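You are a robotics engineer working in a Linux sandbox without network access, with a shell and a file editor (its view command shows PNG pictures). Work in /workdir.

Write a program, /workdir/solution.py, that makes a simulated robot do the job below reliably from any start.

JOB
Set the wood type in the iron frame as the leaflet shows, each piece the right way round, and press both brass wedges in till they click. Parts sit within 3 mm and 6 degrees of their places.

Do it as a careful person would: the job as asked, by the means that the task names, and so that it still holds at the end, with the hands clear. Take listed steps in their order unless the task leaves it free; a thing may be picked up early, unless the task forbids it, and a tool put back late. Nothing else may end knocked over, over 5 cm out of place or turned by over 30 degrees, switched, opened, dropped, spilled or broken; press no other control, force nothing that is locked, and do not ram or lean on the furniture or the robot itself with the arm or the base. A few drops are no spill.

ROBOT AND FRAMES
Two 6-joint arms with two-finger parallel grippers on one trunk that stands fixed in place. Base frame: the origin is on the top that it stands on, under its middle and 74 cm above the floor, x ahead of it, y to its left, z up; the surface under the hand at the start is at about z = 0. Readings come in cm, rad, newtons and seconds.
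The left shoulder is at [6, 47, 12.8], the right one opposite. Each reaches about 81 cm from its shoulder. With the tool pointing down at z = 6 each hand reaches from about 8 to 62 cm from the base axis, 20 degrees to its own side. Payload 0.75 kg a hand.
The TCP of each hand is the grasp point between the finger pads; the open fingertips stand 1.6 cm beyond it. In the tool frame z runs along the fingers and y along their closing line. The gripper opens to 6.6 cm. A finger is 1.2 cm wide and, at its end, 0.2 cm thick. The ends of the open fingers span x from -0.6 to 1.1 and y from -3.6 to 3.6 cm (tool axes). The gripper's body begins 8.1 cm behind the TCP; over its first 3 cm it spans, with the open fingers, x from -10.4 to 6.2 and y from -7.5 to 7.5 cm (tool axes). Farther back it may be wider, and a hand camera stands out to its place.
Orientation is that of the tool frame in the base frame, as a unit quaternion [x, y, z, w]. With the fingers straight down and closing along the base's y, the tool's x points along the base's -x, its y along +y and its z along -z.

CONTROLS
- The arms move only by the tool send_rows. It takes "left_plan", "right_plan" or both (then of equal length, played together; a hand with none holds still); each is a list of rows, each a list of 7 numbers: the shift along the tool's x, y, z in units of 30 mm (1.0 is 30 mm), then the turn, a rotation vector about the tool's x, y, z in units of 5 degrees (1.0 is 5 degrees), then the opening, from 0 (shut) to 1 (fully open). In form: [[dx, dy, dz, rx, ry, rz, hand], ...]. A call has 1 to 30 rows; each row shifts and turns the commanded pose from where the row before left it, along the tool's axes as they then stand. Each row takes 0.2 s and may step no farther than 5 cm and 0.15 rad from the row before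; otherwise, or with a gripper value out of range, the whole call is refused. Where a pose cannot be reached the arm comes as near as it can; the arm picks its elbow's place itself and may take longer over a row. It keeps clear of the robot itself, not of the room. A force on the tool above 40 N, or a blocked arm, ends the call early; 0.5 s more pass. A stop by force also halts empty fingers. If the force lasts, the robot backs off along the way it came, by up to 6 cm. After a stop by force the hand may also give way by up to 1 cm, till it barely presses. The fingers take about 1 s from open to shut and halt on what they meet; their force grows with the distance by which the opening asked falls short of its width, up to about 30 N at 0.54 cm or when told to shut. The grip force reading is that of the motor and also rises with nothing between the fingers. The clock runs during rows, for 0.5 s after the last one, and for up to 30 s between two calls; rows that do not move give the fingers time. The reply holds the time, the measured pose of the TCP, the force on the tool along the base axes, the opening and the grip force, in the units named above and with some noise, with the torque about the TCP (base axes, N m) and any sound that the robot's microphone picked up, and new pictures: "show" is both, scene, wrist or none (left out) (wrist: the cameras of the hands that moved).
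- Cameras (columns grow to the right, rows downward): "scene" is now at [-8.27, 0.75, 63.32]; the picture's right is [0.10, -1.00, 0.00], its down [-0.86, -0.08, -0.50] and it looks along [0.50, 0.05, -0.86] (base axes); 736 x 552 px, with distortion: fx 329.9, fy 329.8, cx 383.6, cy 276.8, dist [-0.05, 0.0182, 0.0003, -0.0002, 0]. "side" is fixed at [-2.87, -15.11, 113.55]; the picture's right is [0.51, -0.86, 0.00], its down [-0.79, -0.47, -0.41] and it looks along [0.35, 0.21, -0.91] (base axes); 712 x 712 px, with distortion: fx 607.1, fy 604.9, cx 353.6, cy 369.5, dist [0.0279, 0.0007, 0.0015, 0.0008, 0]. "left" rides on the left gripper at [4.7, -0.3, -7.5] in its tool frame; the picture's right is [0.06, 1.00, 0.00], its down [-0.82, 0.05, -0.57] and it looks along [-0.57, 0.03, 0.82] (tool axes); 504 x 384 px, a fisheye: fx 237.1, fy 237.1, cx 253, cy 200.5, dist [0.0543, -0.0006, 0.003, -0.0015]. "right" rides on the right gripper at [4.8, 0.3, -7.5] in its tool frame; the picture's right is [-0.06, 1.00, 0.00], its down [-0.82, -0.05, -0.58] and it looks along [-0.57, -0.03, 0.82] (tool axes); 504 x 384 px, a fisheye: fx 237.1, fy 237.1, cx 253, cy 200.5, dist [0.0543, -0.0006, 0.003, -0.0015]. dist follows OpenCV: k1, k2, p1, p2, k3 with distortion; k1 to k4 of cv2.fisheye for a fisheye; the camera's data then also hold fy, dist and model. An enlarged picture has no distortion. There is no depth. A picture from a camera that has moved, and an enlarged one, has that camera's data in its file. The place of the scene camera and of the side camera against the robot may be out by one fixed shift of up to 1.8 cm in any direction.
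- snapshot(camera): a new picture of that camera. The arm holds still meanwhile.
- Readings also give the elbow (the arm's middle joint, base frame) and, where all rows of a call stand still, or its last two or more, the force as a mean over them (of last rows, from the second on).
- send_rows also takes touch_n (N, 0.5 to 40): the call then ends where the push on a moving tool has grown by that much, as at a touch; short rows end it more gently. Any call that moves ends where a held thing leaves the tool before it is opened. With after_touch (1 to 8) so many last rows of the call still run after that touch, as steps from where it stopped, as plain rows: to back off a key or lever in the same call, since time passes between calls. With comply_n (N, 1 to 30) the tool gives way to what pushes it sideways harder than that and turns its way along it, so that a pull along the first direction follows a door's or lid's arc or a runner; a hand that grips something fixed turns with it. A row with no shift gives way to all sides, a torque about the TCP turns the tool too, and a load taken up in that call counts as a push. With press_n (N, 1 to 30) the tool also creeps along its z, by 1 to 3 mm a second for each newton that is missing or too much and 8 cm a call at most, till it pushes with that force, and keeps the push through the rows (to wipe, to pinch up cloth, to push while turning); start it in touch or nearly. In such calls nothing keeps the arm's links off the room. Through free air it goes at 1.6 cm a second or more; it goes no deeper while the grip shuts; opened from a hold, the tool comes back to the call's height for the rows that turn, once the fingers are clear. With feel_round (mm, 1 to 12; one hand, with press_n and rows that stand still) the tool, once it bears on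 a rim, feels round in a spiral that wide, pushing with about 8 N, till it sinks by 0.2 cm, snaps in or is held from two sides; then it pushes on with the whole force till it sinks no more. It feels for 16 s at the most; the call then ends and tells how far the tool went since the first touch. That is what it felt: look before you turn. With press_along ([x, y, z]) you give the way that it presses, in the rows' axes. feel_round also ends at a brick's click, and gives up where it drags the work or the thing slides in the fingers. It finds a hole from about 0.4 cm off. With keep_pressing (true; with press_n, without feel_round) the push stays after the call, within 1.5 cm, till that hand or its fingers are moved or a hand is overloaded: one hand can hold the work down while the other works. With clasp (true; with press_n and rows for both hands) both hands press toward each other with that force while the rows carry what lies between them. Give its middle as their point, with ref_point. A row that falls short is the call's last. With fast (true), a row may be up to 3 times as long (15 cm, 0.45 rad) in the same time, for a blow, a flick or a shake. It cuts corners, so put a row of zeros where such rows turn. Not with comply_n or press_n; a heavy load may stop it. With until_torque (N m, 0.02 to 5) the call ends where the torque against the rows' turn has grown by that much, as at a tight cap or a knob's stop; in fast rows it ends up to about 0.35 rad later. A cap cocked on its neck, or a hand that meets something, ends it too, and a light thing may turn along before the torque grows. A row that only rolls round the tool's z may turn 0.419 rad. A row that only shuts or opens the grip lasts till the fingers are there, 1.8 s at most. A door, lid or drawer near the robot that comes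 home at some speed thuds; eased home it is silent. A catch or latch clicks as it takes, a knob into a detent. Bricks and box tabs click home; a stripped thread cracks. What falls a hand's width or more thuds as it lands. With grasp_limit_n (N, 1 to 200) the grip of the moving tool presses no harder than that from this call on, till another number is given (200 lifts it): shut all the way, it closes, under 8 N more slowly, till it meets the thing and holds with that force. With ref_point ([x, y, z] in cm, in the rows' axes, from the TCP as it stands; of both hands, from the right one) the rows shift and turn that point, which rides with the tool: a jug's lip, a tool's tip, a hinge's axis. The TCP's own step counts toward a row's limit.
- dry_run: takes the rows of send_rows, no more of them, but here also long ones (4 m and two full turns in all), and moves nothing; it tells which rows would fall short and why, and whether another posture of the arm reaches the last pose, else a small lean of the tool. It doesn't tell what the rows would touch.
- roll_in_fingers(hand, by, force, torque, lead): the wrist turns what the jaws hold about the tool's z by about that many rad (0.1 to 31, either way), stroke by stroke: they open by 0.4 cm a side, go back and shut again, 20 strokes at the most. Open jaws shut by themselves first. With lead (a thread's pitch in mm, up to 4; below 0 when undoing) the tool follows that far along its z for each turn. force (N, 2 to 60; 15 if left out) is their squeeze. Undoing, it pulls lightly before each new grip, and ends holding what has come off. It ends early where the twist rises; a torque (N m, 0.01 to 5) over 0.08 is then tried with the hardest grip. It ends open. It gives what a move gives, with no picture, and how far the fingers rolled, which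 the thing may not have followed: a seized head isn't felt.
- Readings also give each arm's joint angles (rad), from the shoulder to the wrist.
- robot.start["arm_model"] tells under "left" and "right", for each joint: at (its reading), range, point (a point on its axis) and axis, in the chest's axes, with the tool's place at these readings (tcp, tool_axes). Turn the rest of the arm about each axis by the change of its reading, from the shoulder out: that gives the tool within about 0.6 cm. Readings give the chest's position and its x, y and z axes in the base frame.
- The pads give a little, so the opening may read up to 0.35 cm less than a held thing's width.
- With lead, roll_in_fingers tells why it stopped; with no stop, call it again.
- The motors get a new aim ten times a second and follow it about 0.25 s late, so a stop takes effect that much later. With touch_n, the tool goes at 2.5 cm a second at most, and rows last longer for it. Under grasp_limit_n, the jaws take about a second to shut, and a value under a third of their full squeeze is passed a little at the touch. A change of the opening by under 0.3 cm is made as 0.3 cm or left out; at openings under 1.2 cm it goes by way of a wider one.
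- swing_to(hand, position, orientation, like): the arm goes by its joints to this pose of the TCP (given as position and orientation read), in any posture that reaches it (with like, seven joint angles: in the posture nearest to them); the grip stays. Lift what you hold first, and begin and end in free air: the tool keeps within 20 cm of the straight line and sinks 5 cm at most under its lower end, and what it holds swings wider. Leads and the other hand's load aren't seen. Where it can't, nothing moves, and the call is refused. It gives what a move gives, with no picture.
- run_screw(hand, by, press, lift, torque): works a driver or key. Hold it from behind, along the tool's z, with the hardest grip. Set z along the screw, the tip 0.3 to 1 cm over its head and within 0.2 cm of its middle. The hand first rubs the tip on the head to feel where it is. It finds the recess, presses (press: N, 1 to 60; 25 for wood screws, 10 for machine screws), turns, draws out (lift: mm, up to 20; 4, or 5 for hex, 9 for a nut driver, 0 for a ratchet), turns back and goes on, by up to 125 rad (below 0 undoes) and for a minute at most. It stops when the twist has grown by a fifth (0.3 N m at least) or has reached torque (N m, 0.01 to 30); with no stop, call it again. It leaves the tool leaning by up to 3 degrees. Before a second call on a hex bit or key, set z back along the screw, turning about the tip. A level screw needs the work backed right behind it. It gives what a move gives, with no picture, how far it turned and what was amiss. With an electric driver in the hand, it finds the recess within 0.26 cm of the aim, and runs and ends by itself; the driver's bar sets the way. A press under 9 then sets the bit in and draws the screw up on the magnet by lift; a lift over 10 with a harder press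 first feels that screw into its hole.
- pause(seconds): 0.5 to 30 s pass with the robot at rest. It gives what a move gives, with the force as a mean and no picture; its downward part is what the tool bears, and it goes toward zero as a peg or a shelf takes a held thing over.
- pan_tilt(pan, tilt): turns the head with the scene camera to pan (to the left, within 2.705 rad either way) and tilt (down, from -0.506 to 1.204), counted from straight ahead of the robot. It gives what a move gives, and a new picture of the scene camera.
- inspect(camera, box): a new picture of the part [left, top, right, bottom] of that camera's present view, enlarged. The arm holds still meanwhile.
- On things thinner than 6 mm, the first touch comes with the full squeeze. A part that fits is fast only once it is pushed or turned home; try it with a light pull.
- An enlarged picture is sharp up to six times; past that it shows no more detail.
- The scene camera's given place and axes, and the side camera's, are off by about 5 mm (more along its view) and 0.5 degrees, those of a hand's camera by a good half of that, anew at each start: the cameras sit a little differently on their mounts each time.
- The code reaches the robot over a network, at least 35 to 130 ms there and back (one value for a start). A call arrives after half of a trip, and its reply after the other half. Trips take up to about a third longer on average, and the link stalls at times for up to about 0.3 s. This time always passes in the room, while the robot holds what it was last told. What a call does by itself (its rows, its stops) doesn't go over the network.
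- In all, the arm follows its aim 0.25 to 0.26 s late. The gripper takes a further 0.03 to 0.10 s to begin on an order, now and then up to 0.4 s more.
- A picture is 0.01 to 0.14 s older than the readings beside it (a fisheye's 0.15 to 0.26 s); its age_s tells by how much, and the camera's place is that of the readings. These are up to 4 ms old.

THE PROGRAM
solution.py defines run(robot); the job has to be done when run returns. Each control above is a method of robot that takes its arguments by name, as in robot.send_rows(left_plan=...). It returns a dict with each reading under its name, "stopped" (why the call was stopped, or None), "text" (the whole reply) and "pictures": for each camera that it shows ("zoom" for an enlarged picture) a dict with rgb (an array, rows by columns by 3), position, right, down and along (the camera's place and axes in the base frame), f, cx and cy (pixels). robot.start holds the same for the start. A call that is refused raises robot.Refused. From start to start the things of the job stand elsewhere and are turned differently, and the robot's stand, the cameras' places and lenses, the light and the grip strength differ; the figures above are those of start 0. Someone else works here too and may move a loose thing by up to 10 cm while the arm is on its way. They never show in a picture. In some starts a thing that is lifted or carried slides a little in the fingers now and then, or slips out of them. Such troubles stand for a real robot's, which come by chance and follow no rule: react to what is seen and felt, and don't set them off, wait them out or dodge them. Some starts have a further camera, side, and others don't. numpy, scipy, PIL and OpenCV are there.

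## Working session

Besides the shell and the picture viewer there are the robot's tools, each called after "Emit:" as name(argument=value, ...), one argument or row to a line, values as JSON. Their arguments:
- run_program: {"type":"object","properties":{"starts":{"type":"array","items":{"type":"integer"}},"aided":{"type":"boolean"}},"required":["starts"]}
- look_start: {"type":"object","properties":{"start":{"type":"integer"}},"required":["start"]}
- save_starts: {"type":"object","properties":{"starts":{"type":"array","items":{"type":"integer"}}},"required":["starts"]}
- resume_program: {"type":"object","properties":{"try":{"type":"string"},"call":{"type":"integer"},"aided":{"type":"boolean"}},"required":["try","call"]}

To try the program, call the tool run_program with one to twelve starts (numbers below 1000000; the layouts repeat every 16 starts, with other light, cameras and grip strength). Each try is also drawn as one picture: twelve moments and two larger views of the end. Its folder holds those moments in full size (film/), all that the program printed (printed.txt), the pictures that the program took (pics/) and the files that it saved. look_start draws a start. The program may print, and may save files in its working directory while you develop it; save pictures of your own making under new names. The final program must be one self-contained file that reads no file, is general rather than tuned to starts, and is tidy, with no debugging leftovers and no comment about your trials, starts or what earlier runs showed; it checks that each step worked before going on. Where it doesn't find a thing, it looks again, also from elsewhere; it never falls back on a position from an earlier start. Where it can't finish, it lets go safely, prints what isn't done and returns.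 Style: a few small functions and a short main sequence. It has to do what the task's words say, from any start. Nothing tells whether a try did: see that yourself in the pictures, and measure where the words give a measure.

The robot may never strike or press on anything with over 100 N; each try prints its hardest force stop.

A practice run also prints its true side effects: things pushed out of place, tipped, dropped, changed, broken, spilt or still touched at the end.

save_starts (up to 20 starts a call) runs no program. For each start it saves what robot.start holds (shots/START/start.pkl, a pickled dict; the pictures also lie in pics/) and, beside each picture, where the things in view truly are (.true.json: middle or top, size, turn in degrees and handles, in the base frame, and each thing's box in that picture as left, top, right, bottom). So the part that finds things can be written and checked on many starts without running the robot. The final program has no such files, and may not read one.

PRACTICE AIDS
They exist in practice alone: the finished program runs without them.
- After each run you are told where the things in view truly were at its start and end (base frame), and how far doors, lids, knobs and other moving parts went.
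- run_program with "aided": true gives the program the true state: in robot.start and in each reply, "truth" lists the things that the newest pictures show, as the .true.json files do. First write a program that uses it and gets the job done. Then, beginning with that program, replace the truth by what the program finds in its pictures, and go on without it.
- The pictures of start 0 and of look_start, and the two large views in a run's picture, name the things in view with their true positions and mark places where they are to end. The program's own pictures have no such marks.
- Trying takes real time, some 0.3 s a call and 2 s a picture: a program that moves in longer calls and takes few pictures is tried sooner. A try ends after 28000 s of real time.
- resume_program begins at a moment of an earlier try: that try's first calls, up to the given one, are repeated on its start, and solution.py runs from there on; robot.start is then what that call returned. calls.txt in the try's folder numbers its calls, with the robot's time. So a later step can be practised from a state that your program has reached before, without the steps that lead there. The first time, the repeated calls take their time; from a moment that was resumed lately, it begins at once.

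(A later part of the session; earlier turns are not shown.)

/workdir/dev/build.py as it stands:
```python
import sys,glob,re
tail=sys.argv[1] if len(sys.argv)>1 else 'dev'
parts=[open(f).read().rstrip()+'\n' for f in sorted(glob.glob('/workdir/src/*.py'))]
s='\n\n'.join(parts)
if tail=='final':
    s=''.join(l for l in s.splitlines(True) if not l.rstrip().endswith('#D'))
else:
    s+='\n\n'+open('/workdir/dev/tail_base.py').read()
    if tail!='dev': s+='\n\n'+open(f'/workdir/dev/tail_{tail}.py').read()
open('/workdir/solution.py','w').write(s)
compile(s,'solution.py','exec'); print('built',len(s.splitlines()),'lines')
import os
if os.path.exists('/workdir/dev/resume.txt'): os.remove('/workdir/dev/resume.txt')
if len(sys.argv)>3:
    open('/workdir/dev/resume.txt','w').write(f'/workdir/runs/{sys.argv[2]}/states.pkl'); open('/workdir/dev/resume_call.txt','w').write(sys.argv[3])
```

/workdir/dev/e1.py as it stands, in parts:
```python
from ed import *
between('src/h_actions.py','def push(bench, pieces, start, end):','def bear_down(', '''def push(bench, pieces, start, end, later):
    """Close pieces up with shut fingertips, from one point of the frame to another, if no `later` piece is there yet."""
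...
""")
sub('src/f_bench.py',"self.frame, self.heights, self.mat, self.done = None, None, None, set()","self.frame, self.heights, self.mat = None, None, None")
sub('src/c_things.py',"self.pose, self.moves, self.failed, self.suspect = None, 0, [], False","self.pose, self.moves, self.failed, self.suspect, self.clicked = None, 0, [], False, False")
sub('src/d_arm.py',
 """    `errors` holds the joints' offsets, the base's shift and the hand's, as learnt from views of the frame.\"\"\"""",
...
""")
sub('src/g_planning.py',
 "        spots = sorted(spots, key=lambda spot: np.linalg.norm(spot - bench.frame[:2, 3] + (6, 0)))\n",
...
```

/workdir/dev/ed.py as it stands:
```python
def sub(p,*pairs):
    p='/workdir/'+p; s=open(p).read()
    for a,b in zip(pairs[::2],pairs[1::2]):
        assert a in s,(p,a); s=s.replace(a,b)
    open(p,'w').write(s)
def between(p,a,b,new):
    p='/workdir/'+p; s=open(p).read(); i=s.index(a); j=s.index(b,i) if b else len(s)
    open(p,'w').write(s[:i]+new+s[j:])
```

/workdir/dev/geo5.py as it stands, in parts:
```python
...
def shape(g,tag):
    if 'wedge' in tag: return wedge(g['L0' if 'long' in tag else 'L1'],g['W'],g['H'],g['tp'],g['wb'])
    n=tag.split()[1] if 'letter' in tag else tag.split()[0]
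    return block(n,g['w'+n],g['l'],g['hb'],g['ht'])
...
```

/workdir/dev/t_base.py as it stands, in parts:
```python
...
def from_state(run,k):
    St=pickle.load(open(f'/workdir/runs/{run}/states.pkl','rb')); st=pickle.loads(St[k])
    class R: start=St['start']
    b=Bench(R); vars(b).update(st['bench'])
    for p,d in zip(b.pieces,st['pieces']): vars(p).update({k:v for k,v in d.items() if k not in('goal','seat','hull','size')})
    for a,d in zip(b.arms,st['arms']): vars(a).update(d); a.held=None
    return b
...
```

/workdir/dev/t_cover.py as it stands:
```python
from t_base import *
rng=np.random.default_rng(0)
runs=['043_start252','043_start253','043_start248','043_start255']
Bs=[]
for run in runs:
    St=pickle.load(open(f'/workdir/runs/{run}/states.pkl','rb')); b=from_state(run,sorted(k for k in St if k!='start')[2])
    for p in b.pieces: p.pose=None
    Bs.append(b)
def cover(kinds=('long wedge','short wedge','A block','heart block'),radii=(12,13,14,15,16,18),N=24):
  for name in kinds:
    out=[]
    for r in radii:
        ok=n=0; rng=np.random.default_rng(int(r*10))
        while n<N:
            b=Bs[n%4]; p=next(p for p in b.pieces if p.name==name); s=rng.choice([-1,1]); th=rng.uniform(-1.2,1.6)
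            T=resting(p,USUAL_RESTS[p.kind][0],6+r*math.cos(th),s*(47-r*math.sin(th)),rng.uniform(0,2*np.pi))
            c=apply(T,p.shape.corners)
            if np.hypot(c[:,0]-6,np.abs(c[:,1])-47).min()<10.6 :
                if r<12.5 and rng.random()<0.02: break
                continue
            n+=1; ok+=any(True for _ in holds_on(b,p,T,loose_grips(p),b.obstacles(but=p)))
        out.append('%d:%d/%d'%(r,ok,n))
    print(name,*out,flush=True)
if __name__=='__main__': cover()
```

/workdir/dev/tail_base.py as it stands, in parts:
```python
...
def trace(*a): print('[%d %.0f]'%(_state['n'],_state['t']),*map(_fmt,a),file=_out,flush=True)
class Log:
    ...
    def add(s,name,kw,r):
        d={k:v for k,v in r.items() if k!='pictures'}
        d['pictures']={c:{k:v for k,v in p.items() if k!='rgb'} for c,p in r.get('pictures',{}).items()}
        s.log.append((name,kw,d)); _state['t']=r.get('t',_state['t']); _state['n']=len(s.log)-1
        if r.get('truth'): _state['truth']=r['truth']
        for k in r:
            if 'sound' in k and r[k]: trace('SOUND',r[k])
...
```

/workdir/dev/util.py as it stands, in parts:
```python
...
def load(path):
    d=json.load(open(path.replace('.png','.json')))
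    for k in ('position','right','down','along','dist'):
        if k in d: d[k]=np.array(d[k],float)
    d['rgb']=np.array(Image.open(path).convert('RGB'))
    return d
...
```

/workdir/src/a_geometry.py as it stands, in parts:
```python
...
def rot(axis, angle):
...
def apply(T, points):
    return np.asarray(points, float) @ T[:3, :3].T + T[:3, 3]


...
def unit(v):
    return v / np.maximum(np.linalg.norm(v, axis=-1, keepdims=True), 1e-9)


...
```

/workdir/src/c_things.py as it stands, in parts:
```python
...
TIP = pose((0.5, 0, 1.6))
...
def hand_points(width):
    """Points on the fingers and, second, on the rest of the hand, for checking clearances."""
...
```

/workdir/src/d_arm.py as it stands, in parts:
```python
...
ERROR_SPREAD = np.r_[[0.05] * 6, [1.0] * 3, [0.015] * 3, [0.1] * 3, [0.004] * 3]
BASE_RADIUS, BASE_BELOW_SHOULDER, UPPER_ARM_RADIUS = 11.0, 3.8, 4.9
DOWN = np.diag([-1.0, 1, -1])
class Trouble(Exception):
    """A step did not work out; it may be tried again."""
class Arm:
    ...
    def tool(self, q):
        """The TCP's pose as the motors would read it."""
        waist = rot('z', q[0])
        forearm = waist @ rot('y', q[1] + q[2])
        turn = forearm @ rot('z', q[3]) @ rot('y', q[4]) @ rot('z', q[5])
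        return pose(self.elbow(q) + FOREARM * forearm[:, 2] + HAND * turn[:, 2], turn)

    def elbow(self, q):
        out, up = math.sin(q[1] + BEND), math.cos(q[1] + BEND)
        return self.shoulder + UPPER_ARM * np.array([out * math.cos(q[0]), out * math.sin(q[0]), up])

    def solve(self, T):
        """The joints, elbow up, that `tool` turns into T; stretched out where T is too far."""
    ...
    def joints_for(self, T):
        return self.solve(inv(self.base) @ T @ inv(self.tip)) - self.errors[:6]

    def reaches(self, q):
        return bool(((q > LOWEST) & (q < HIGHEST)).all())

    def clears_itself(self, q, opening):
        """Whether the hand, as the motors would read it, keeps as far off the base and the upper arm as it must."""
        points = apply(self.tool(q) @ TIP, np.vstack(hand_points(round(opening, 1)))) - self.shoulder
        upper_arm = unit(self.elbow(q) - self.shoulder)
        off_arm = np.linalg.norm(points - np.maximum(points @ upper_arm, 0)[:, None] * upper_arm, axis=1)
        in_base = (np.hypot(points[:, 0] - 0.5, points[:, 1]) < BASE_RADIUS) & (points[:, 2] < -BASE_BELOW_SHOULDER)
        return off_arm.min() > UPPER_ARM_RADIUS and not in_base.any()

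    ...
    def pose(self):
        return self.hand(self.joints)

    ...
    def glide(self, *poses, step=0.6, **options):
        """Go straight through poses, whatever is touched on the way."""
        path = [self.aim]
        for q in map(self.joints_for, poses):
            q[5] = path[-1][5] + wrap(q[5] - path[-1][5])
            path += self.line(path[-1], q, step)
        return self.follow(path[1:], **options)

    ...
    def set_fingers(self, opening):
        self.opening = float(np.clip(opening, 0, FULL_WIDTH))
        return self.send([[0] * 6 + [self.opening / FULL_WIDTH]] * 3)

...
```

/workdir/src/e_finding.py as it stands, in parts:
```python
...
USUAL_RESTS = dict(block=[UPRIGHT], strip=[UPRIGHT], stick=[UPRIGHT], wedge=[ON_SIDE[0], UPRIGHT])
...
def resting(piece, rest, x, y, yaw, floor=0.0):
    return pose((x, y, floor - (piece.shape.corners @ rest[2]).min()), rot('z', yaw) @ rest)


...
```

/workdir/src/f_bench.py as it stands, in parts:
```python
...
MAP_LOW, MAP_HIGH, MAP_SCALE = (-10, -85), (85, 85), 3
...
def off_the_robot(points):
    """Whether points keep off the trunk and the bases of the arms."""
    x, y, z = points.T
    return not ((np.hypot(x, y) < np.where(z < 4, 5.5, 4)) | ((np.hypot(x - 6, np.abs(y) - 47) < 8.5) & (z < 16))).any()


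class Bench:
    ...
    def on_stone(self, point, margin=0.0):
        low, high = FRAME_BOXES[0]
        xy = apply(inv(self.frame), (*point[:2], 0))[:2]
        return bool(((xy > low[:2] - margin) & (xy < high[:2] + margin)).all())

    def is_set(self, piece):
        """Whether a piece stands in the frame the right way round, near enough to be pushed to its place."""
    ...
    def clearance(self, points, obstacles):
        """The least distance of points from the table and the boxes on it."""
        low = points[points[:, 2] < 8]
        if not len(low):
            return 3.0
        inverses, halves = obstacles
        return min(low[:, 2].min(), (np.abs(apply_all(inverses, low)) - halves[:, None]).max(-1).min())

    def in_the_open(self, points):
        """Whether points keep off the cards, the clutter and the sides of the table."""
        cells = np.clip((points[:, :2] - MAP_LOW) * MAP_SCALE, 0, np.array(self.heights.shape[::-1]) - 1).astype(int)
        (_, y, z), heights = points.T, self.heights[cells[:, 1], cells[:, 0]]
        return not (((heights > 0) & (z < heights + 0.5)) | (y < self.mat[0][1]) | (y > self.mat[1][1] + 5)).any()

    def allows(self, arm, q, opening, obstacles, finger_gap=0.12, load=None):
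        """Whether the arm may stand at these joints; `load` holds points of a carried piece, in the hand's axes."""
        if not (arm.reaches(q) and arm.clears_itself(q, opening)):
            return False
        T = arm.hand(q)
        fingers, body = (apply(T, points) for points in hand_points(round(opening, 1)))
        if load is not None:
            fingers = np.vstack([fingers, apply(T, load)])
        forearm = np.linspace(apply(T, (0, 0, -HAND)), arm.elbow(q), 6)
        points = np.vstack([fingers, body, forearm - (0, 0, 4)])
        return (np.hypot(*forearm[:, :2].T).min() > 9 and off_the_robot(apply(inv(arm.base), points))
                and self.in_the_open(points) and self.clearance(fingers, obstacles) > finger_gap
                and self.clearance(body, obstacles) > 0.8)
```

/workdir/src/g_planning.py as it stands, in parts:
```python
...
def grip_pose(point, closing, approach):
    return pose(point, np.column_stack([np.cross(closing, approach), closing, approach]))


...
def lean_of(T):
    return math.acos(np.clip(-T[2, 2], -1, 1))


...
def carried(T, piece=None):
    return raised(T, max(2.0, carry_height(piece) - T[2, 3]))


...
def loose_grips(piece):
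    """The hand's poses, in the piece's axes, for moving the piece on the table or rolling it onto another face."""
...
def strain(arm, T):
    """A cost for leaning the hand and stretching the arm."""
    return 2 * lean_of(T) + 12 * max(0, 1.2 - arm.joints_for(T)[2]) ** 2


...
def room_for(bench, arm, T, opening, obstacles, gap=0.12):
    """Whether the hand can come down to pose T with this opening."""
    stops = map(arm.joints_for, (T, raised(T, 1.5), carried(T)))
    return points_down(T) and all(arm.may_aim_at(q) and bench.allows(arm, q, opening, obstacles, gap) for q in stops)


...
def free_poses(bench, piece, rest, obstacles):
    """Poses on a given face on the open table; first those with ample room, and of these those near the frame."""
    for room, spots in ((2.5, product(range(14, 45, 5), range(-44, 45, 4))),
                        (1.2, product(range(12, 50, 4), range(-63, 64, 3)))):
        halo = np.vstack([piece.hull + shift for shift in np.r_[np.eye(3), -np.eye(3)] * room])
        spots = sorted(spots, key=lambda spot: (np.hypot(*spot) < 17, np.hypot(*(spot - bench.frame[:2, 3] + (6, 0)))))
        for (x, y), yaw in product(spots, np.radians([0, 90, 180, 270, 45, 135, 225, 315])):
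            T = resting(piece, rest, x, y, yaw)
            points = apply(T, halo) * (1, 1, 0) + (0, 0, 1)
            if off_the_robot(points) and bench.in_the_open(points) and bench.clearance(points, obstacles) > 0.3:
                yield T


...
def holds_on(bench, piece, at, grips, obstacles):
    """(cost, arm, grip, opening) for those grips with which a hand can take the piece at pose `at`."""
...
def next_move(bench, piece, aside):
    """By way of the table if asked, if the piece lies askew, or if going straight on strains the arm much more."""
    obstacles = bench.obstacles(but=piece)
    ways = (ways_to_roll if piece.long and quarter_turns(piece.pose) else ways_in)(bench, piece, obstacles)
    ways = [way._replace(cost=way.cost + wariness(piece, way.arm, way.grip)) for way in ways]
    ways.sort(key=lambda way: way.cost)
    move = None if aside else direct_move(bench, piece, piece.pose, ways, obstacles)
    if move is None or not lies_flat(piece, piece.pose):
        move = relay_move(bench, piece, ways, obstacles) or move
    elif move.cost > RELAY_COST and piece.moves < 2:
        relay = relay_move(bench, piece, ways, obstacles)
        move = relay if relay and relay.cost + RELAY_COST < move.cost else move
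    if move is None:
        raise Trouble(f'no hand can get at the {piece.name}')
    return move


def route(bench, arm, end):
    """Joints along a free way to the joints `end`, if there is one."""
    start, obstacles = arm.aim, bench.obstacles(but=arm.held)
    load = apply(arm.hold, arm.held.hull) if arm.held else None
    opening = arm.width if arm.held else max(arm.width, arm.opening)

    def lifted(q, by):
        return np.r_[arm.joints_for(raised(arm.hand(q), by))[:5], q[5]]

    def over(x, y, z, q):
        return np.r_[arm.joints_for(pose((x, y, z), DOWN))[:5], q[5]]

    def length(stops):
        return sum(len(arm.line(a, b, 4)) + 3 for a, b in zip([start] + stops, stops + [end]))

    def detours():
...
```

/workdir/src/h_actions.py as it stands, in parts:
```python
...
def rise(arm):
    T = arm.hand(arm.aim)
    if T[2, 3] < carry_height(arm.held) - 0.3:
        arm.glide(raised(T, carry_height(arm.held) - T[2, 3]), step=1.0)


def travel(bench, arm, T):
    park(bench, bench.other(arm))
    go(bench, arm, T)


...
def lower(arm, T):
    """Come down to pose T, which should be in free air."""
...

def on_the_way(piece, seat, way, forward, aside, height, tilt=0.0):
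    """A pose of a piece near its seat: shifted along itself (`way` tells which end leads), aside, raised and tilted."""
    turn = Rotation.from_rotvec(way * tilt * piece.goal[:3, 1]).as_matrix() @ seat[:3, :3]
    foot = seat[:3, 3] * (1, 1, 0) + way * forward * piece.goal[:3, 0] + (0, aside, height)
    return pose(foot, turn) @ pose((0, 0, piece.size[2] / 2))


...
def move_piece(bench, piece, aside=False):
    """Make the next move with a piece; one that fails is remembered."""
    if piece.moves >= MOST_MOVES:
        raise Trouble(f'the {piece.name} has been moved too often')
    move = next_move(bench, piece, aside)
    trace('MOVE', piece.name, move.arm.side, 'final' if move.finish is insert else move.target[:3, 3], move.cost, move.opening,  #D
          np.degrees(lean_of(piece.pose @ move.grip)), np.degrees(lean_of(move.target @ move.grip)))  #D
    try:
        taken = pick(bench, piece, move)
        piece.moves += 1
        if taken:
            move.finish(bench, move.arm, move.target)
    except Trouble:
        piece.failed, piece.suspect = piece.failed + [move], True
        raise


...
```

```bash
cd /workdir && grep -v -e "  check" -e match -e "  found" -e "frame " runs/046_start1004/trace.txt | cut -c1-220 | head -70; python - <<'EOF'
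import pickle
L=pickle.load(open('/workdir/runs/046_start1004/log.pkl','rb'))
for i,(n,kw,d) in enumerate(L):
    if 'reach' in (d.get('text') or '') and n=='send_rows': print(i,d['text'][:700]); print(d['right_position'],d['right_orientation'],d['right_joint angles'] if 'right_joint angles' in d else '')
EOF
```

```text
[5 1108] scene 0.00 0.71
[6 1110] scene 0 0.87
[7 1110] check 0.74 389
[7 1110]       merits diamond strip 0.81
[7 1110]       merits star block 0.71 0.39
[7 1110]       merits S block 0.61
[7 1110]       merits K block 0.65 0.32
[7 1110]       merits N block 0.62
[7 1110]       merits A block 0.71 0.30
[7 1110]       merits H block 0.70
[7 1110]       merits T block 0.75 0.50
[7 1110]       merits heart block 0.64 0.38
[7 1110]       merits far stick 0.79
[7 1110]       merits near stick 0.84
[8 1116] scene 0.00 0.87
[9 1116]       merits short wedge 0.73 0.24 0.30 0.30
[10 1116]       merits long wedge 0.79 0.20 0.34 0.31
[11 1120] route left 0 31
[14 1127] fingers left 0.96 [ 0.26  0.04  0.07  0.    0.   -0.  ]
[15 1127] route left 0 28
[17 1134] route left 0 31
[20 1142] route left 0 50
[23 1154] route left 0 42
[26 1164] route left 0 24
[28 1170] route left 0 24
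[30 1176] route left 0 50
[33 1188] errors [ 0.56  0.26  0.32 -0.96  0.43 -0.03] [0.48 1.43 0.21] [-0.09 -0.18 -0.14]
[34 1190] route left 0 33
[36 1198] route right 0 31
[39 1205] fingers right 0.94 [ 0.1   0.43  0.05  0.    0.   -0.  ]
[40 1205] route right 0 29
[42 1213] route right 0 30
[44 1221] route right 0 51
[47 1232] route right 0 42
[50 1243] route right 0 24
[52 1249] route right 0 24
[54 1256] route right 0 50
[57 1268] errors [ 0.11  0.14 -0.44 -2.07  3.44 -1.65] [0.74 1.44 0.  ] [-0.02  0.41  0.55]
[57 1268] route right 0 12
[60 1274] settle right [ 0.04 -0.09 -0.33] [ 0.    3.4   5.51 -1.06 -5.73 -4.41]
[61 1275] settle right [-0.09 -0.02 -0.17] [ 0.    0.28  5.25  2.22 -4.92 -0.53]
[62 1276] settle right [-0.04 -0.02 -0.14] [ 0.   -0.61  5.88 -1.55 -6.66  0.  ]
[63 1280] pushed [-0.09 -4.65  0.77] [ 0.  -4.4  0.7] [ -5.7 -10.4   0.8] 0.25
[65 1283]    TRUE spacing stick [27.0, -0.1, 2.7] 90.00 tilt 0 true-believed [ 1.53 -0.33  0.  ]
[65 1283]    TRUE star type block [30.2, 9.5, 3.2] -90.00 tilt 0 true-believed [ 1.44 -0.25  0.05]
[65 1283]    TRUE letter s type block [30.2, 7.1, 3.2] -90.00 tilt 0 true-believed [ 1.44 -0.26  0.05]
[65 1283]    TRUE letter k type block [30.2, 4.5, 3.2] -90.00 tilt 0 true-believed [ 1.49 -0.27  0.05]
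[65 1283]    TRUE letter n type block [30.2, 1.8, 3.2] -90.00 tilt 0 true-believed [ 1.43 -0.27  0.05]
[65 1283]    TRUE letter a type block [30.2, -1.1, 3.2] -90.00 tilt 0 true-believed [ 1.46 -0.28  0.05]
[65 1283]    TRUE letter h type block [30.2, -3.9, 3.2] 90.00 tilt 0 true-believed [ 1.44 -0.29  0.05]
[65 1283]    TRUE letter t type block [30.1, -6.4, 3.2] -90.00 tilt 0 true-believed [ 1.43 -0.4   0.05]
[65 1283]    TRUE heart type block [30.1, -8.7, 3.2] -90.00 tilt 0 true-believed [ 1.42 -0.41  0.05]
[65 1283] route right 0 32
[69 1292] settle right [ 0.03 -0.05  0.05] [ 0.   -3.76  4.24  0.   -4.01  0.  ]
[70 1294] settle right [ 0.   -0.03 -0.07] [ 0.    4.39 -4.53  0.    6.57  6.42]
[71 1296] pushed [10.12 -0.2   1.23] [10.  -0.2  1.2] [ -6.7 -10.5   1.8] 0.12
[73 1299]    TRUE heart type block [30.1, -8.7, 3.2] -90.00 tilt 0 true-believed [ 1.42 -0.41  0.05]
[73 1299]    TRUE letter t type block [30.1, -6.4, 3.2] -90.00 tilt 0 true-believed [ 1.43 -0.4   0.05]
[73 1299]    TRUE letter h type block [30.1, -3.9, 3.2] 90.00 tilt 0 true-believed [ 1.44 -0.39  0.05]
[73 1299]    TRUE letter a type block [30.1, -1.1, 3.2] -90.00 tilt 0 true-believed [ 1.46 -0.38  0.05]
[73 1299]    TRUE letter n type block [30.2, 1.8, 3.2] -90.00 tilt 0 true-believed [ 1.43 -0.27  0.05]
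[73 1299]    TRUE letter k type block [30.2, 4.5, 3.2] -90.00 tilt 0 true-believed [ 1.49 -0.27  0.05]
[73 1299]    TRUE letter s type block [30.2, 7.1, 3.2] -90.00 tilt 0 true-believed [ 1.44 -0.26  0.05]
[73 1299]    TRUE star type block [30.2, 9.5, 3.2] -90.00 tilt 0 true-believed [ 1.44 -0.25  0.05]
[73 1299] route right 0 46
[76 1311] scene 0 0.88
[77 1311] check 0.74 389
[77 1311]       merits diamond strip 0.81
[77 1311]       merits star block 0.71 0.37
[77 1311]       merits S block 0.60
82 t: 1334.1
left_position: [26.05, 42.25, 33.92]
left_orientation: [-0.002, 1.0, 0.005, 0.01]
left_force: [-0.2, 0.4, 0.1]
left_wrist_torque: [-0.01, -0.03, -0.01]
left_width: 4.48
left_grip_force: 0.2
left_joint angles: [0.246, -0.442, 0.0, 1.623, -0.014, 1.946, 0.243]
left_elbow: [-1.2, 48.8, 42.48]
right_position: [19.17, -51.98, 5.23]
right_orientation: [0.947, 0.135, -0.286, 0.046]
right_force: [-0.2, -0.2, 3.6]
right_wrist_torque: [0.03, 0.25, -0.05]
right_width: 5.96
right_grip_force: 0.0
right_joint angles: [-0.072, -0.105, 0.0, 2.47, -0.209, 1.337, 2.894]
right_elbow: [8.79, -47.2, 43.3]
right hand out of reach, approached as far as the arm can: row 9 (row 9: the arm would meet the ro
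[19.17, -51.98, 5.23] [0.947, 0.135, -0.286, 0.046] [-0.072, -0.105, 0.0, 2.47, -0.209, 1.337, 2.894]
114 t: 1415.5
left_position: [26.05, 42.25, 33.92]
left_orientation: [-0.002, 1.0, 0.005, 0.01]
left_force: [0.2, 0.2, -0.2]
left_wrist_torque: [0.03, 0.02, 0.02]
left_width: 4.48
left_grip_force: 0.2
left_joint angles: [0.246, -0.442, 0.0, 1.623, -0.014, 1.946, 0.243]
left_elbow: [-1.2, 48.8, 42.48]
right_position: [18.12, -52.32, 9.73]
right_orientation: [0.182, 0.959, 0.048, -0.212]
right_force: [1.8, 0.8, 3.6]
right_wrist_torque: [0.15, 0.19, -0.02]
right_width: 6.59
right_grip_force: 0.0
right_joint angles: [-0.414, -0.33, 0.0, 2.436, 0.0, 1.475, -0.04]
right_elbow: [2.3, -45.41, 43.09]
right hand out of reach, approached as far as the arm can: row 20 (row 20: the arm would meet the robot's
[18.12, -52.32, 9.73] [0.182, 0.959, 0.048, -0.212] [-0.414, -0.33, 0.0, 2.436, 0.0, 1.475, -0.04]
```

```bash
cd /workdir && awk '{n=substr($1,2)+0; if(n>=78&&n<=118)print}' runs/046_start1004/trace.txt | grep -v -e "  check" -e match -e "  found" -e "frame " -e merits | cut -c1-200 | head -50; cd dev; cat > t_tmp.py <<'EOF'
from t_base import *
L=pickle.load(open('/workdir/runs/046_start1004/log.pkl','rb'))
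St=pickle.load(open('/workdir/runs/046_start1004/states.pkl','rb')); print(list(St))
b=from_state('046_start1004',[k for k in St if k!='start'][-1]); arm=b.arms[1]
for i in (82,114):
    n,kw,d=L[i]; print(d['text'][700:1100]); print(len(kw['right_plan']))
    q=arm.solve(pose(d['right_position'],Rotation.from_quat(d['right_orientation']).as_matrix()))
    w=d['right_width']
    pts=apply(arm.tool(q)@TIP,np.vstack(hand_points(round(w,1))))-arm.shoulder
    ua=unit(arm.elbow(q)-arm.shoulder); off=np.linalg.norm(pts-np.maximum(pts@ua,0)[:,None]*ua,axis=1)
    low=pts[pts[:,2]<-3.8]; print('q',q,'off arm',off.min(),pts[off.argmin()],'base r',np.hypot(low[:,0]-0.5,low[:,1]).min() if len(low) else None)
for q in arm.barred:
    for w in (6.0,6.6):
        pts=apply(arm.tool(q)@TIP,np.vstack(hand_points(round(w,1))))-arm.shoulder
        ua=unit(arm.elbow(q)-arm.shoulder); off=np.linalg.norm(pts-np.maximum(pts@ua,0)[:,None]*ua,axis=1)
        low=pts[pts[:,2]<-3.8]; print('barred',q,arm.tool(q)[:3,3],'off arm',off.min(),pts[off.argmin()],'base r',np.hypot(low[:,0]-0.5,low[:,1]).min() if len(low) else None)
EOF
python t_tmp.py
```

```text
[81 1331] piece long wedge 0.94 132 0.89 [ 18.85 -51.17   0.91] [-0.35  0.24  0.  ]
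[82 1334] TROUBLE the right arm was stopped: out of reach
[84 1336] route right 0 65
[88 1352] scene 0 0.88
[89 1352] check 0.77 421
[90 1358] scene 0.00 0.88
[92 1358] route right 0 39
[96 1371] settle right [-0.07 -0.01  0.09] [ 0.   -1.79  0.27  2.05  1.95  0.  ]
[97 1372] settle right [0.02 0.08 0.08] [ 0.    0.71 -4.04 -2.    1.8   0.  ]
[98 1375] pushed [-0.13 -4.63  0.88] [ 0.  -4.4  0.7] [ -5.8 -11.3   0.5] 0.23
[100 1378]    TRUE spacing stick [27.0, 0.0, 2.7] 90.00 tilt 0 true-believed [ 1.43 -0.33  0.  ]
[100 1378]    TRUE star type block [30.2, 9.5, 3.2] -90.00 tilt 0 true-believed [ 1.44 -0.25  0.05]
[100 1378]    TRUE letter s type block [30.2, 7.1, 3.2] -90.00 tilt 0 true-believed [ 1.44 -0.26  0.05]
[100 1378]    TRUE letter k type block [30.2, 4.5, 3.2] -90.00 tilt 0 true-believed [ 1.49 -0.27  0.05]
[100 1378]    TRUE letter n type block [30.2, 1.8, 3.2] -90.00 tilt 0 true-believed [ 1.43 -0.27  0.05]
[100 1378]    TRUE letter a type block [30.2, -1.1, 3.2] -90.00 tilt 0 true-believed [ 1.46 -0.28  0.05]
[100 1378]    TRUE letter h type block [30.1, -3.9, 3.2] 90.00 tilt 0 true-believed [ 1.44 -0.39  0.05]
[100 1378]    TRUE letter t type block [30.1, -6.4, 3.2] -90.00 tilt 0 true-believed [ 1.43 -0.4   0.05]
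[100 1378]    TRUE heart type block [30.1, -8.7, 3.2] -90.00 tilt 0 true-believed [ 1.42 -0.41  0.05]
[100 1378] route right 0 32
[104 1388] settle right [ 0.1  -0.01  0.  ] [ 0.   -1.55  2.37  0.61 -5.53 -0.22]
[105 1388] settle right [ 0.03  0.01 -0.05] [ 0.   0.   0.  -1.4  0.   0. ]
[106 1390] settle right [-0.01 -0.07  0.13] [ 0.   -0.9  -3.38  0.    8.95  0.  ]
[107 1392] pushed [10.15 -0.15  1.14] [10.  -0.2  1.2] [-5.9 -9.8  0.1] 0.15
[109 1395]    TRUE heart type block [30.1, -8.7, 3.2] -90.00 tilt 0 true-believed [ 1.42 -0.41  0.05]
[109 1395]    TRUE letter t type block [30.1, -6.4, 3.2] -90.00 tilt 0 true-believed [ 1.43 -0.4   0.05]
[109 1395]    TRUE letter h type block [30.1, -3.9, 3.2] 90.00 tilt 0 true-believed [ 1.44 -0.39  0.05]
[109 1395]    TRUE letter a type block [30.1, -1.1, 3.2] -90.00 tilt 0 true-believed [ 1.46 -0.38  0.05]
[109 1395]    TRUE letter n type block [30.1, 1.8, 3.2] -90.00 tilt 0 true-believed [ 1.43 -0.37  0.05]
[109 1395]    TRUE letter k type block [30.2, 4.5, 3.2] -90.00 tilt 0 true-believed [ 1.49 -0.27  0.05]
[109 1395]    TRUE letter s type block [30.2, 7.1, 3.2] -90.00 tilt 0 true-believed [ 1.44 -0.26  0.05]
[109 1395]    TRUE star type block [30.2, 9.5, 3.2] -90.00 tilt 0 true-believed [ 1.44 -0.25  0.05]
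[109 1395] route right 0 46
[112 1407] scene 0 0.87
[113 1407] check 0.74 392
[113 1407] route right 0 22
[114 1416] TROUBLE the right arm was stopped: out of reach
[114 1416] route right 0 20
[117 1422] scene 0 0.87
[118 1422] check 0.77 423
[57, 'start', 65, 77, 92, 100, 113, 121, 129, 142, 147, 161, 178, 183, 191, 205, 210, 219, 231]
bot's body; short by 0.5 cm and 0.0 rad)
right joints allow a turn about the tool's z of: [0.175, 0.0]
chest position: [-0.01, -0.0, 12.81]
chest axes: [[1.0, 0.0, 0.0], [0.0, 1.0, 0.0], [0.0, 0.0, 1.0]]
head pan, tilt: [0.0, 1.002]
14
q [-0.07 -0.1   2.47 -0.21  1.34  2.89] off arm 8.205543303218153 [ 8.06 -3.23  5.07] base r 11.151781901460753
 body; short by 0.7 cm and 0.017 rad)
right joints allow a turn about the tool's z of: [2.967, -2.967]
chest position: [-0.01, -0.0, 12.81]
chest axes: [[1.0, 0.0, 0.0], [0.0, 1.0, 0.0], [0.0, 0.0, 1.0]]
head pan, tilt: [0.0, 1.002]
22
q [-0.41 -0.33  2.44 -0.    1.47 -0.04] off arm 11.060477904770536 [ 9.93 -3.08  5.69] base r 11.4922758185862
barred [-0.07 -0.04  2.51 -0.22  1.23  2.92] [ 18.68 -51.9    2.79] off arm 7.743008957225346 [ 7.6  -3.16  2.65] base r 10.643722711557022
barred [-0.07 -0.04  2.51 -0.22  1.23  2.92] [ 18.68 -51.9    2.79] off arm 7.743008957225346 [ 7.6  -3.16  2.65] base r 10.504913436365541
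barred [-0.44 -0.29  2.46 -0.01  1.43 -0.05] [ 17.7  -52.61   8.47] off arm 10.687373429726915 [ 9.72 -3.44  4.49] base r 11.073074974639082
barred [-0.44 -0.29  2.46 -0.01  1.43 -0.05] [ 17.7  -52.61   8.47] off arm 10.687373429726915 [ 9.72 -3.44  4.49] base r 11.132184275406262
```

```bash
cd /workdir/dev && export OMP_NUM_THREADS=1 && cat > t_base3.py <<'EOF'
from t_base import *
for run in sorted(os.path.basename(r) for pat in sys.argv[1:] for r in glob.glob(f'/workdir/runs/{pat}*')):
    St=pickle.load(open(f'/workdir/runs/{run}/states.pkl','rb')); done=set()
    for k in sorted(k for k in St if k!='start'):
        b=from_state(run,k)
        p=next((p for p in b.pieces if not b.is_set(p)),None)
        if p is None or p.pose is None or p.name in done: continue
        done.add(p.name)
        if np.hypot(p.pose[0,3]-6,abs(p.pose[1,3])-47)>16.5: continue
        out=[]
        for R in (11.0,11.5,12.0):
            lib.BASE_RADIUS=R
            try: mv=next_move(b,p,False); out.append('lean %2.0f open %.1f %.2f %s'%(np.degrees(lean_of(p.pose@mv.grip)),mv.opening,mv.cost,'in' if mv.finish is insert else 're'))
            except Trouble as e: out.append('NONE')
        print(run,p.name,p.pose[:2,3].round(1),'e4 %.1f'%np.degrees(b.arms[int(p.pose[1,3]<0)].errors[4]),' | '.join(out),flush=True)
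EOF
timeout 570 python t_base3.py 045 043 039 037 046
```

```text
037_start229 long wedge [  8.4 -31.2] e4 1.5 lean 50 open 6.6 2.00 in | lean 50 open 5.6 2.50 in | lean 19 open 3.8 2.58 re
037_start232 H block [10.2 33.6] e4 -1.4 lean 33 open 5.8 1.63 in | lean 33 open 5.8 1.63 in | lean 33 open 5.8 1.71 in
037_start233 near stick [ 17.2 -35.1] e4 0.7 lean  0 open 3.7 0.06 in | lean  0 open 3.7 0.06 in | lean  0 open 3.7 0.06 in
039_start237 long wedge [ 11.9 -32.9] e4 -2.7 lean  0 open 6.6 1.19 re | lean  0 open 6.6 1.19 re | lean  0 open 6.6 1.19 re
039_start238 heart block [14.  35.6] e4 -0.6 lean  0 open 3.8 0.30 re | lean  0 open 3.8 0.30 re | lean 19 open 3.8 1.09 re
039_start238 long wedge [ 17.9 -42.1] e4 0.6 lean 19 open 6.6 2.53 re | lean 19 open 6.6 2.53 re | lean 19 open 6.6 2.53 re
039_start244 star block [19.6 38.9] e4 0.2 lean  0 open 5.8 0.13 in | lean  0 open 5.8 0.13 in | lean  0 open 5.8 0.13 in
043_start248 H block [11.4 33.4] e4 -1.4 lean 33 open 5.8 1.63 in | lean 33 open 5.8 1.63 in | lean 33 open 5.8 1.63 in
043_start250 A block [10.7 32.9] e4 -0.1 lean  0 open 5.8 0.15 in | lean  0 open 5.8 0.15 in | lean  0 open 5.8 0.15 in
043_start253 long wedge [  9.7 -33.9] e4 -2.5 lean  0 open 6.6 1.17 re | lean  0 open 6.6 1.17 re | lean  0 open 6.6 1.17 re
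043_start254 heart block [14.4 36.3] e4 -0.8 lean  0 open 3.8 0.07 re | lean  0 open 3.8 0.07 re | lean  0 open 3.8 0.07 re
043_start254 long wedge [ 18.8 -41. ] e4 0.7 lean 19 open 6.6 2.53 re | lean 19 open 6.6 2.53 re | lean 19 open 6.6 2.53 re
045_start261 long wedge [ 10.2 -32.2] e4 1.6 lean 50 open 6.0 2.30 in | lean 19 open 3.8 2.53 re | lean 19 open 3.8 2.53 re
045_start264 H block [12.3 32.1] e4 -1.4 lean 33 open 5.8 1.63 in | lean 33 open 5.8 1.63 in | lean 33 open 5.8 1.63 in
045_start266 A block [13.9 32.9] e4 -0.1 lean  0 open 5.8 0.15 in | lean  0 open 5.8 0.15 in | lean  0 open 5.8 0.15 in
045_start269 long wedge [ 10.8 -33.2] e4 -2.6 lean  0 open 6.6 1.18 re | lean 19 open 6.6 2.50 re | lean 19 open 6.6 2.50 re
045_start270 heart block [14.7 35.7] e4 -0.6 lean  0 open 3.8 0.16 re | lean  0 open 3.8 0.16 re | lean  0 open 3.2 0.46 re
045_start270 long wedge [ 18.5 -41.7] e4 0.6 lean 19 open 6.6 2.53 re | lean 19 open 6.6 2.53 re | lean 19 open 6.6 2.53 re
045_start285 long wedge [ 12.2 -32.4] e4 -2.7 lean  0 open 6.6 1.20 re | lean 19 open 6.6 2.48 re | lean 19 open 6.6 2.48 re
045_start286 heart block [16.  34.3] e4 -0.6 lean 19 open 3.8 0.62 re | lean 19 open 3.8 0.62 re | lean 19 open 3.8 0.62 re
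045_start286 long wedge [ 19.9 -43.2] e4 0.5 lean 19 open 6.6 2.52 re | lean 19 open 6.6 2.52 re | lean 19 open 6.6 2.52 re
045_start302 heart block [17.  36.5] e4 -0.6 lean  0 open 3.8 -0.61 re | lean  0 open 3.8 -0.61 re | lean 19 open 3.8 0.72 re
045_start302 long wedge [ 20.8 -41.1] e4 0.7 lean 19 open 6.6 2.52 re | lean 19 open 6.6 2.52 re | lean 19 open 6.6 2.52 re
046_start1004 long wedge [ 19.2 -51.4] e4 3.4 lean 38 open 6.0 4.10 re | NONE | NONE
```

```bash
cd /workdir/dev && export OMP_NUM_THREADS=1 && python - <<'EOF'
from ed import *
sub('src/d_arm.py',"= 11.0, 3.8, 4.9","= 11.5, 3.8, 4.9")
sub('src/f_bench.py',
"""    def allows(self, arm, q,""",
"""    def is_free(self, points, obstacles):
        \"\"\"Whether the table is bare under some points.\"\"\"
        points = points * (1, 1, 0) + (0, 0, 1)
        return off_the_robot(points) and self.in_the_open(points) and self.clearance(points, obstacles) > 0.3

    def allows(self, arm, q,""")
sub('src/g_planning.py',
"""            points = apply(T, halo) * (1, 1, 0) + (0, 0, 1)
            if off_the_robot(points) and bench.in_the_open(points) and bench.clearance(points, obstacles) > 0.3:
                yield T
""",
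"""            if bench.is_free(apply(T, halo), obstacles):
                yield T
""",
"""    if move is None:
        raise Trouble(f'no hand can get at the {piece.name}')
    return move
""",
"""    return move


def ways_to_sweep(bench, piece):
    \"\"\"(worth, arm, start, end) for strokes of shut fingertips that push a piece to where a hand can take it.\"\"\"
    obstacles, middle, hull = bench.obstacles(but=piece), piece.pose[:3, 3], apply(piece.pose, piece.hull)
    for yaw, lean, arm in product(np.radians(range(0, 360, 20)), np.radians([0, 20, -20]), bench.arms):
        way = rot('z', yaw)[:, 0]
        hand = grip_pose((*middle[:2], 0.7), way, rot('z', yaw) @ rot('x', lean) @ (0, 0, -1))
        behind = ((middle - hull) @ way).max()
        stroke = [pose(distance * way) @ hand for distance in (-behind - 1, 0, 3)]
        passed = [pose(distance * way) @ piece.pose for distance in np.linspace(1, behind + 3, 4)]
        if (all(room_for(bench, arm, T, 0, obstacles) for T in stroke)
                and all(bench.is_free(apply(T, piece.hull), obstacles) for T in passed)):
            holds = len(list(holds_on(bench, piece, passed[-1], loose_grips(piece), obstacles)))
            if holds:
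                yield holds / (1 + strain(arm, hand)), arm, stroke[0], stroke[-1]
""",
'''"""By way of the table if asked, if the piece lies askew, or if going straight on strains the arm much more."""''',
'''"""A move, if any: by way of the table if asked, if the piece lies askew, or if that strains the arm much less."""''')
sub('src/h_actions.py',
"""def on_the_way(""",
"""def sweep(bench, piece):
    \"\"\"Push a piece that no hand can take across the table to where there is more room.\"\"\"
    ways = [] if bench.on_stone(piece.pose[:3, 3]) else list(ways_to_sweep(bench, piece))
    if not ways:
        raise Trouble(f'no hand can get at the {piece.name}')
    _, arm, start, end = max(ways, key=lambda way: way[0])
    trace('MOVE sweep', piece.name, arm.side, start[:3, 3], end[:3, 3], np.degrees(lean_of(start)))  #D
    arm.set_fingers(0)
    travel(bench, arm, carried(start))
    lower(arm, start)
    arm.glide(end, end @ pose((0, -0.5, 0)))
    rise(arm)


def on_the_way(""",
"""    move = next_move(bench, piece, aside)
""",
"""    move = next_move(bench, piece, aside)
    if move is None:
        sweep(bench, piece)
        raise Trouble(f'the {piece.name} had to be pushed into the open')
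""")
EOF
cat > t_sweep.py <<'EOF'
from t_cover import *
import time
for b in Bs:
    H,W=b.heights.shape
    x,y=np.meshgrid(np.arange(W)/MAP_SCALE+MAP_LOW[0],np.arange(H)/MAP_SCALE+MAP_LOW[1])
    b.heights=b.heights*(np.hypot(x-6,np.abs(y)-47)>20)
for name in ('long wedge','A block'):
    out=[]
    for r in (12,12.5,13,14):
        ok=sw=n=0; rng=np.random.default_rng(int(r*10)); tm=0
        for _ in range(2000):
            if n==12: break
            b=Bs[n%4]; p=next(p for p in b.pieces if p.name==name); s=rng.choice([-1,1]); th=rng.uniform(-1.2,1.6)
            T=resting(p,USUAL_RESTS[p.kind][0],6+r*math.cos(th),s*(47-r*math.sin(th)),rng.uniform(0,2*np.pi))
            c=apply(T,p.shape.corners)
            if np.hypot(c[:,0]-6,np.abs(c[:,1])-47).min()<10.6: continue
            n+=1; p.pose=T
            if any(True for _ in holds_on(b,p,T,loose_grips(p),b.obstacles(but=p))): ok+=1
            else:
                t=time.time(); sw+=bool(list(ways_to_sweep(b,p))); tm=max(tm,time.time()-t)
            p.pose=None
        out.append('%.1f: grip %d sweep %d of %d (%.0fs)'%(r,ok,sw,n,tm))
    print(name,*out,sep=' | ',flush=True)
EOF
timeout 570 python t_sweep.py; cd ..; python dev/build.py p11
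```

```text
long wedge | 12.0: grip 2 sweep 0 of 12 (0s) | 12.5: grip 5 sweep 0 of 12 (0s) | 13.0: grip 6 sweep 2 of 12 (0s) | 14.0: grip 9 sweep 2 of 12 (0s)
A block | 12.0: grip 2 sweep 1 of 12 (0s) | 12.5: grip 4 sweep 0 of 12 (0s) | 13.0: grip 6 sweep 1 of 12 (0s) | 14.0: grip 7 sweep 4 of 12 (0s)
built 2135 lines
```

Emit:
resume_program(
  try="044_start1004",
  call=533,
  aided=true,
)

```text
start 1004: the program ran to its end; ended at 1779 s after 252 calls; force stops 0; side effects: none; picture: runs/047_start1004/film.png
truly, at the start (base frame, cm): star type block middle [27.9, 49.1, 1.2], turned 172.0 degrees; letter s type block middle [42.8, 14.3, 1.2], turned 163.0 degrees; letter k type block middle [44.1, -1.0, 1.2], turned -146.0 degrees; letter n type block middle [15.2, 27.1, 1.2], turned -4.0 degrees; letter a type block middle [36.1, 19.9, 1.2], turned -88.0 degrees; letter h type block middle [40.4, 37.2, 1.2], turned -163.0 degrees; letter t type block middle [18.1, 10.6, 1.2], turned -86.0 degrees; heart type block middle [24.5, 39.3, 1.2], turned -11.0 degrees; diamond border strip middle [30.6, -36.1, 1.2], turned 171.0 degrees; spacing stick middle [21.8, -24.8, 0.7], turned 0.0 degrees; spacing stick middle [23.7, -29.5, 0.7], turned 179.0 degrees; long brass wedge middle [24.1, -44.9, 0.9], turned 93.0 degrees; short brass wedge middle [30.9, -44.1, 0.9], turned 30.0 degrees; type layout card middle [57.0, 26.0, 10.7], turned -99.0 degrees; leaflet middle [60.4, -20.0, 13.3], turned -87.0 degrees
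truly, at the end (base frame, cm): star type block middle [30.2, 9.5, 3.2], turned -90.0 degrees; letter s type block middle [30.1, 7.1, 3.2], turned -90.0 degrees; letter k type block middle [30.1, 4.5, 3.2], turned -90.0 degrees; letter n type block middle [30.1, 1.8, 3.2], turned -90.0 degrees; letter a type block middle [30.1, -1.1, 3.2], turned -90.0 degrees; letter h type block middle [30.1, -3.9, 3.2], turned 90.0 degrees; letter t type block middle [30.1, -6.4, 3.2], turned -90.0 degrees; heart type block middle [30.1, -8.7, 3.2], turned -90.0 degrees; diamond border strip middle [35.0, 0.0, 3.2], turned -90.0 degrees; spacing stick middle [27.0, 0.0, 2.7], turned 90.0 degrees; spacing stick middle [33.3, 0.0, 2.7], turned 90.0 degrees; long brass wedge middle [24.9, 0.0, 3.1], turned 90.0 degrees; short brass wedge middle [30.1, -10.9, 3.1], turned -90.0 degrees; type layout card middle [57.0, 26.0, 10.7], turned -99.0 degrees
Looking again, because the long wedge had to be pushed into the open.
The type is set, and both wedges have clicked.
```

```bash
cd /workdir/dev && export OMP_NUM_THREADS=1 && grep -e MOVE -e TROUBLE -e examined ../runs/047_start1004/trace.txt | cut -c1-160; python - <<'EOF'
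from ed import *
sub('src/g_planning.py',
'''"""(worth, arm, start, end) for strokes of shut fingertips that push a piece to where a hand can take it."""''',
'''"""(worth, arm, poses) for strokes of shut fingertips that push a piece to where a hand can take it."""''',
"""    for yaw, lean, arm in product(np.radians(range(0, 360, 20)), np.radians([0, 20, -20]), bench.arms):
        way = rot('z', yaw)[:, 0]
        hand = grip_pose((*middle[:2], 0.7), way, rot('z', yaw) @ rot('x', lean) @ (0, 0, -1))
        behind = ((middle - hull) @ way).max()
        stroke = [pose(distance * way) @ hand for distance in (-behind - 1, 0, 3)]
        passed = [pose(distance * way) @ piece.pose for distance in np.linspace(1, behind + 3, 4)]
""",
"""    for yaw, lean, side, arm in product(np.radians(range(0, 360, 15)), np.radians([0, 25, -25]), (1, -1), bench.arms):
        way = rot('z', yaw)[:, 0]
        hand = grip_pose((*middle[:2], 0.7), side * way, rot('z', yaw) @ rot('x', lean) @ (0, 0, -1))
        behind = ((middle - hull) @ way).max()
        stroke = [pose(distance * way) @ hand for distance in (-behind - 1, 0, 5, 4.5)]
        passed = [pose(distance * way) @ piece.pose for distance in np.linspace(1, behind + 5, 5)]
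""",
"arm, stroke[0], stroke[-1]","arm, stroke")
sub('src/h_actions.py',
"_, arm, start, end = max(ways","_, arm, (start, *stroke) = max(ways",
"start[:3, 3], end[:3, 3], np.degrees(lean_of(start))","start[:3, 3], stroke[-1][:3, 3], np.degrees(lean_of(start))",
"arm.glide(end, end @ pose((0, -0.5, 0)))","arm.glide(*stroke)")
EOF
timeout 570 python t_sweep.py
```

```text
[76 1308] MOVE sweep long wedge right [ 17.52 -54.52   0.7 ] [ 20.75 -48.92   0.7 ] 20.00
[81 1353] TROUBLE the long wedge had to be pushed into the open
[107 1412] MOVE long wedge right [ 14.  -12.    0.9] 3.85 6.60 38.00 38.00
[129 1488] MOVE long wedge right final 1.98 6.60 50.00 40.00
[175 1588] MOVE short wedge right [ 14.  -12.    0.9] 1.18 5.00 0.00 0.00
[202 1660] MOVE short wedge right final 1.97 5.00 50.00 40.00
long wedge | 12.0: grip 2 sweep 0 of 12 (0s) | 12.5: grip 5 sweep 0 of 12 (0s) | 13.0: grip 6 sweep 2 of 12 (0s) | 14.0: grip 9 sweep 3 of 12 (0s)
A block | 12.0: grip 2 sweep 0 of 12 (0s) | 12.5: grip 4 sweep 0 of 12 (0s) | 13.0: grip 6 sweep 2 of 12 (0s) | 14.0: grip 7 sweep 4 of 12 (0s)
```

```bash
cd /workdir/dev && export OMP_NUM_THREADS=1 && cat > t_tmp.py <<'EOF'
from t_cover import *
for b in Bs:
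    H,W=b.heights.shape
    x,y=np.meshgrid(np.arange(W)/MAP_SCALE+MAP_LOW[0],np.arange(H)/MAP_SCALE+MAP_LOW[1])
    b.heights=b.heights*(np.hypot(x-6,np.abs(y)-47)>20)
name='long wedge'
for r in (12.5,13):
    n=0; rng=np.random.default_rng(int(r*10))
    while n<12:
        b=Bs[n%4]; p=next(p for p in b.pieces if p.name==name); s=rng.choice([-1,1]); th=rng.uniform(-1.2,1.6)
        T=resting(p,USUAL_RESTS[p.kind][0],6+r*math.cos(th),s*(47-r*math.sin(th)),rng.uniform(0,2*np.pi))
        c=apply(T,p.shape.corners)
        if np.hypot(c[:,0]-6,np.abs(c[:,1])-47).min()<10.6: continue
        n+=1; p.pose=T; arm=b.arms[int(s<0)]
        if not any(True for _ in holds_on(b,p,T,loose_grips(p),b.obstacles(but=p))):
            out=[]
            for lean in (0,25,-25):
                yaw=-s*th+np.pi/2; way=rot('z',yaw)[:,0]
                for side in (1,-1):
                    hand=grip_pose((*T[:2,3],0.7),side*way,rot('z',yaw)@rot('x',np.radians(lean))@(0,0,-1)); q=arm.joints_for(hand)
                    out.append('%d%d%d'%(arm.reaches(q),arm.clears_itself(q,0),room_for(b,arm,hand,0,b.obstacles(but=p))))
            hand=grip_pose((*T[:2,3],0.7),way,(0,0,-1)); rp=arm.tool(arm.joints_for(hand))@TIP
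            print(r,'th %.1f'%th,'read r %.1f'%np.hypot(*(rp[:2,3]-arm.shoulder[:2]-(0.5,0))),out,len(list(ways_to_sweep(b,p))))
        p.pose=None
EOF
timeout 570 python t_tmp.py
```

```text
12.5 th -1.1 read r 11.1 ['100', '000', '100', '000', '000', '000'] 0
12.5 th 1.5 read r 11.6 ['100', '000', '100', '000', '000', '000'] 0
12.5 th 1.0 read r 11.1 ['100', '000', '100', '000', '000', '000'] 0
12.5 th -0.6 read r 11.5 ['100', '000', '100', '000', '000', '000'] 0
12.5 th -0.1 read r 11.3 ['100', '000', '100', '000', '000', '000'] 0
12.5 th -0.1 read r 11.0 ['100', '000', '100', '000', '000', '000'] 0
12.5 th -0.0 read r 11.2 ['100', '000', '100', '000', '000', '000'] 0
13 th -1.2 read r 11.6 ['100', '000', '100', '000', '000', '000'] 0
13 th 0.1 read r 12.1 ['100', '000', '111', '010', '000', '000'] 2
13 th 0.5 read r 11.3 ['100', '000', '100', '000', '000', '000'] 0
13 th 0.1 read r 12.0 ['100', '000', '111', '010', '000', '000'] 2
13 th -0.4 read r 11.7 ['100', '000', '100', '010', '000', '000'] 0
13 th -0.6 read r 11.3 ['100', '000', '100', '000', '000', '000'] 0
```

View /workdir/runs/045_start261/pics/523_zoom.png

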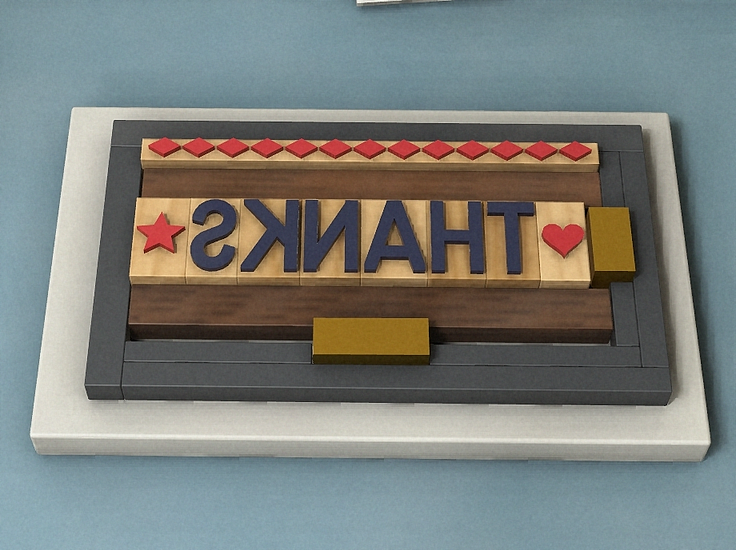

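```bash
cd /workdir; python dev/build.py p11
```

```text
built 2135 lines
```

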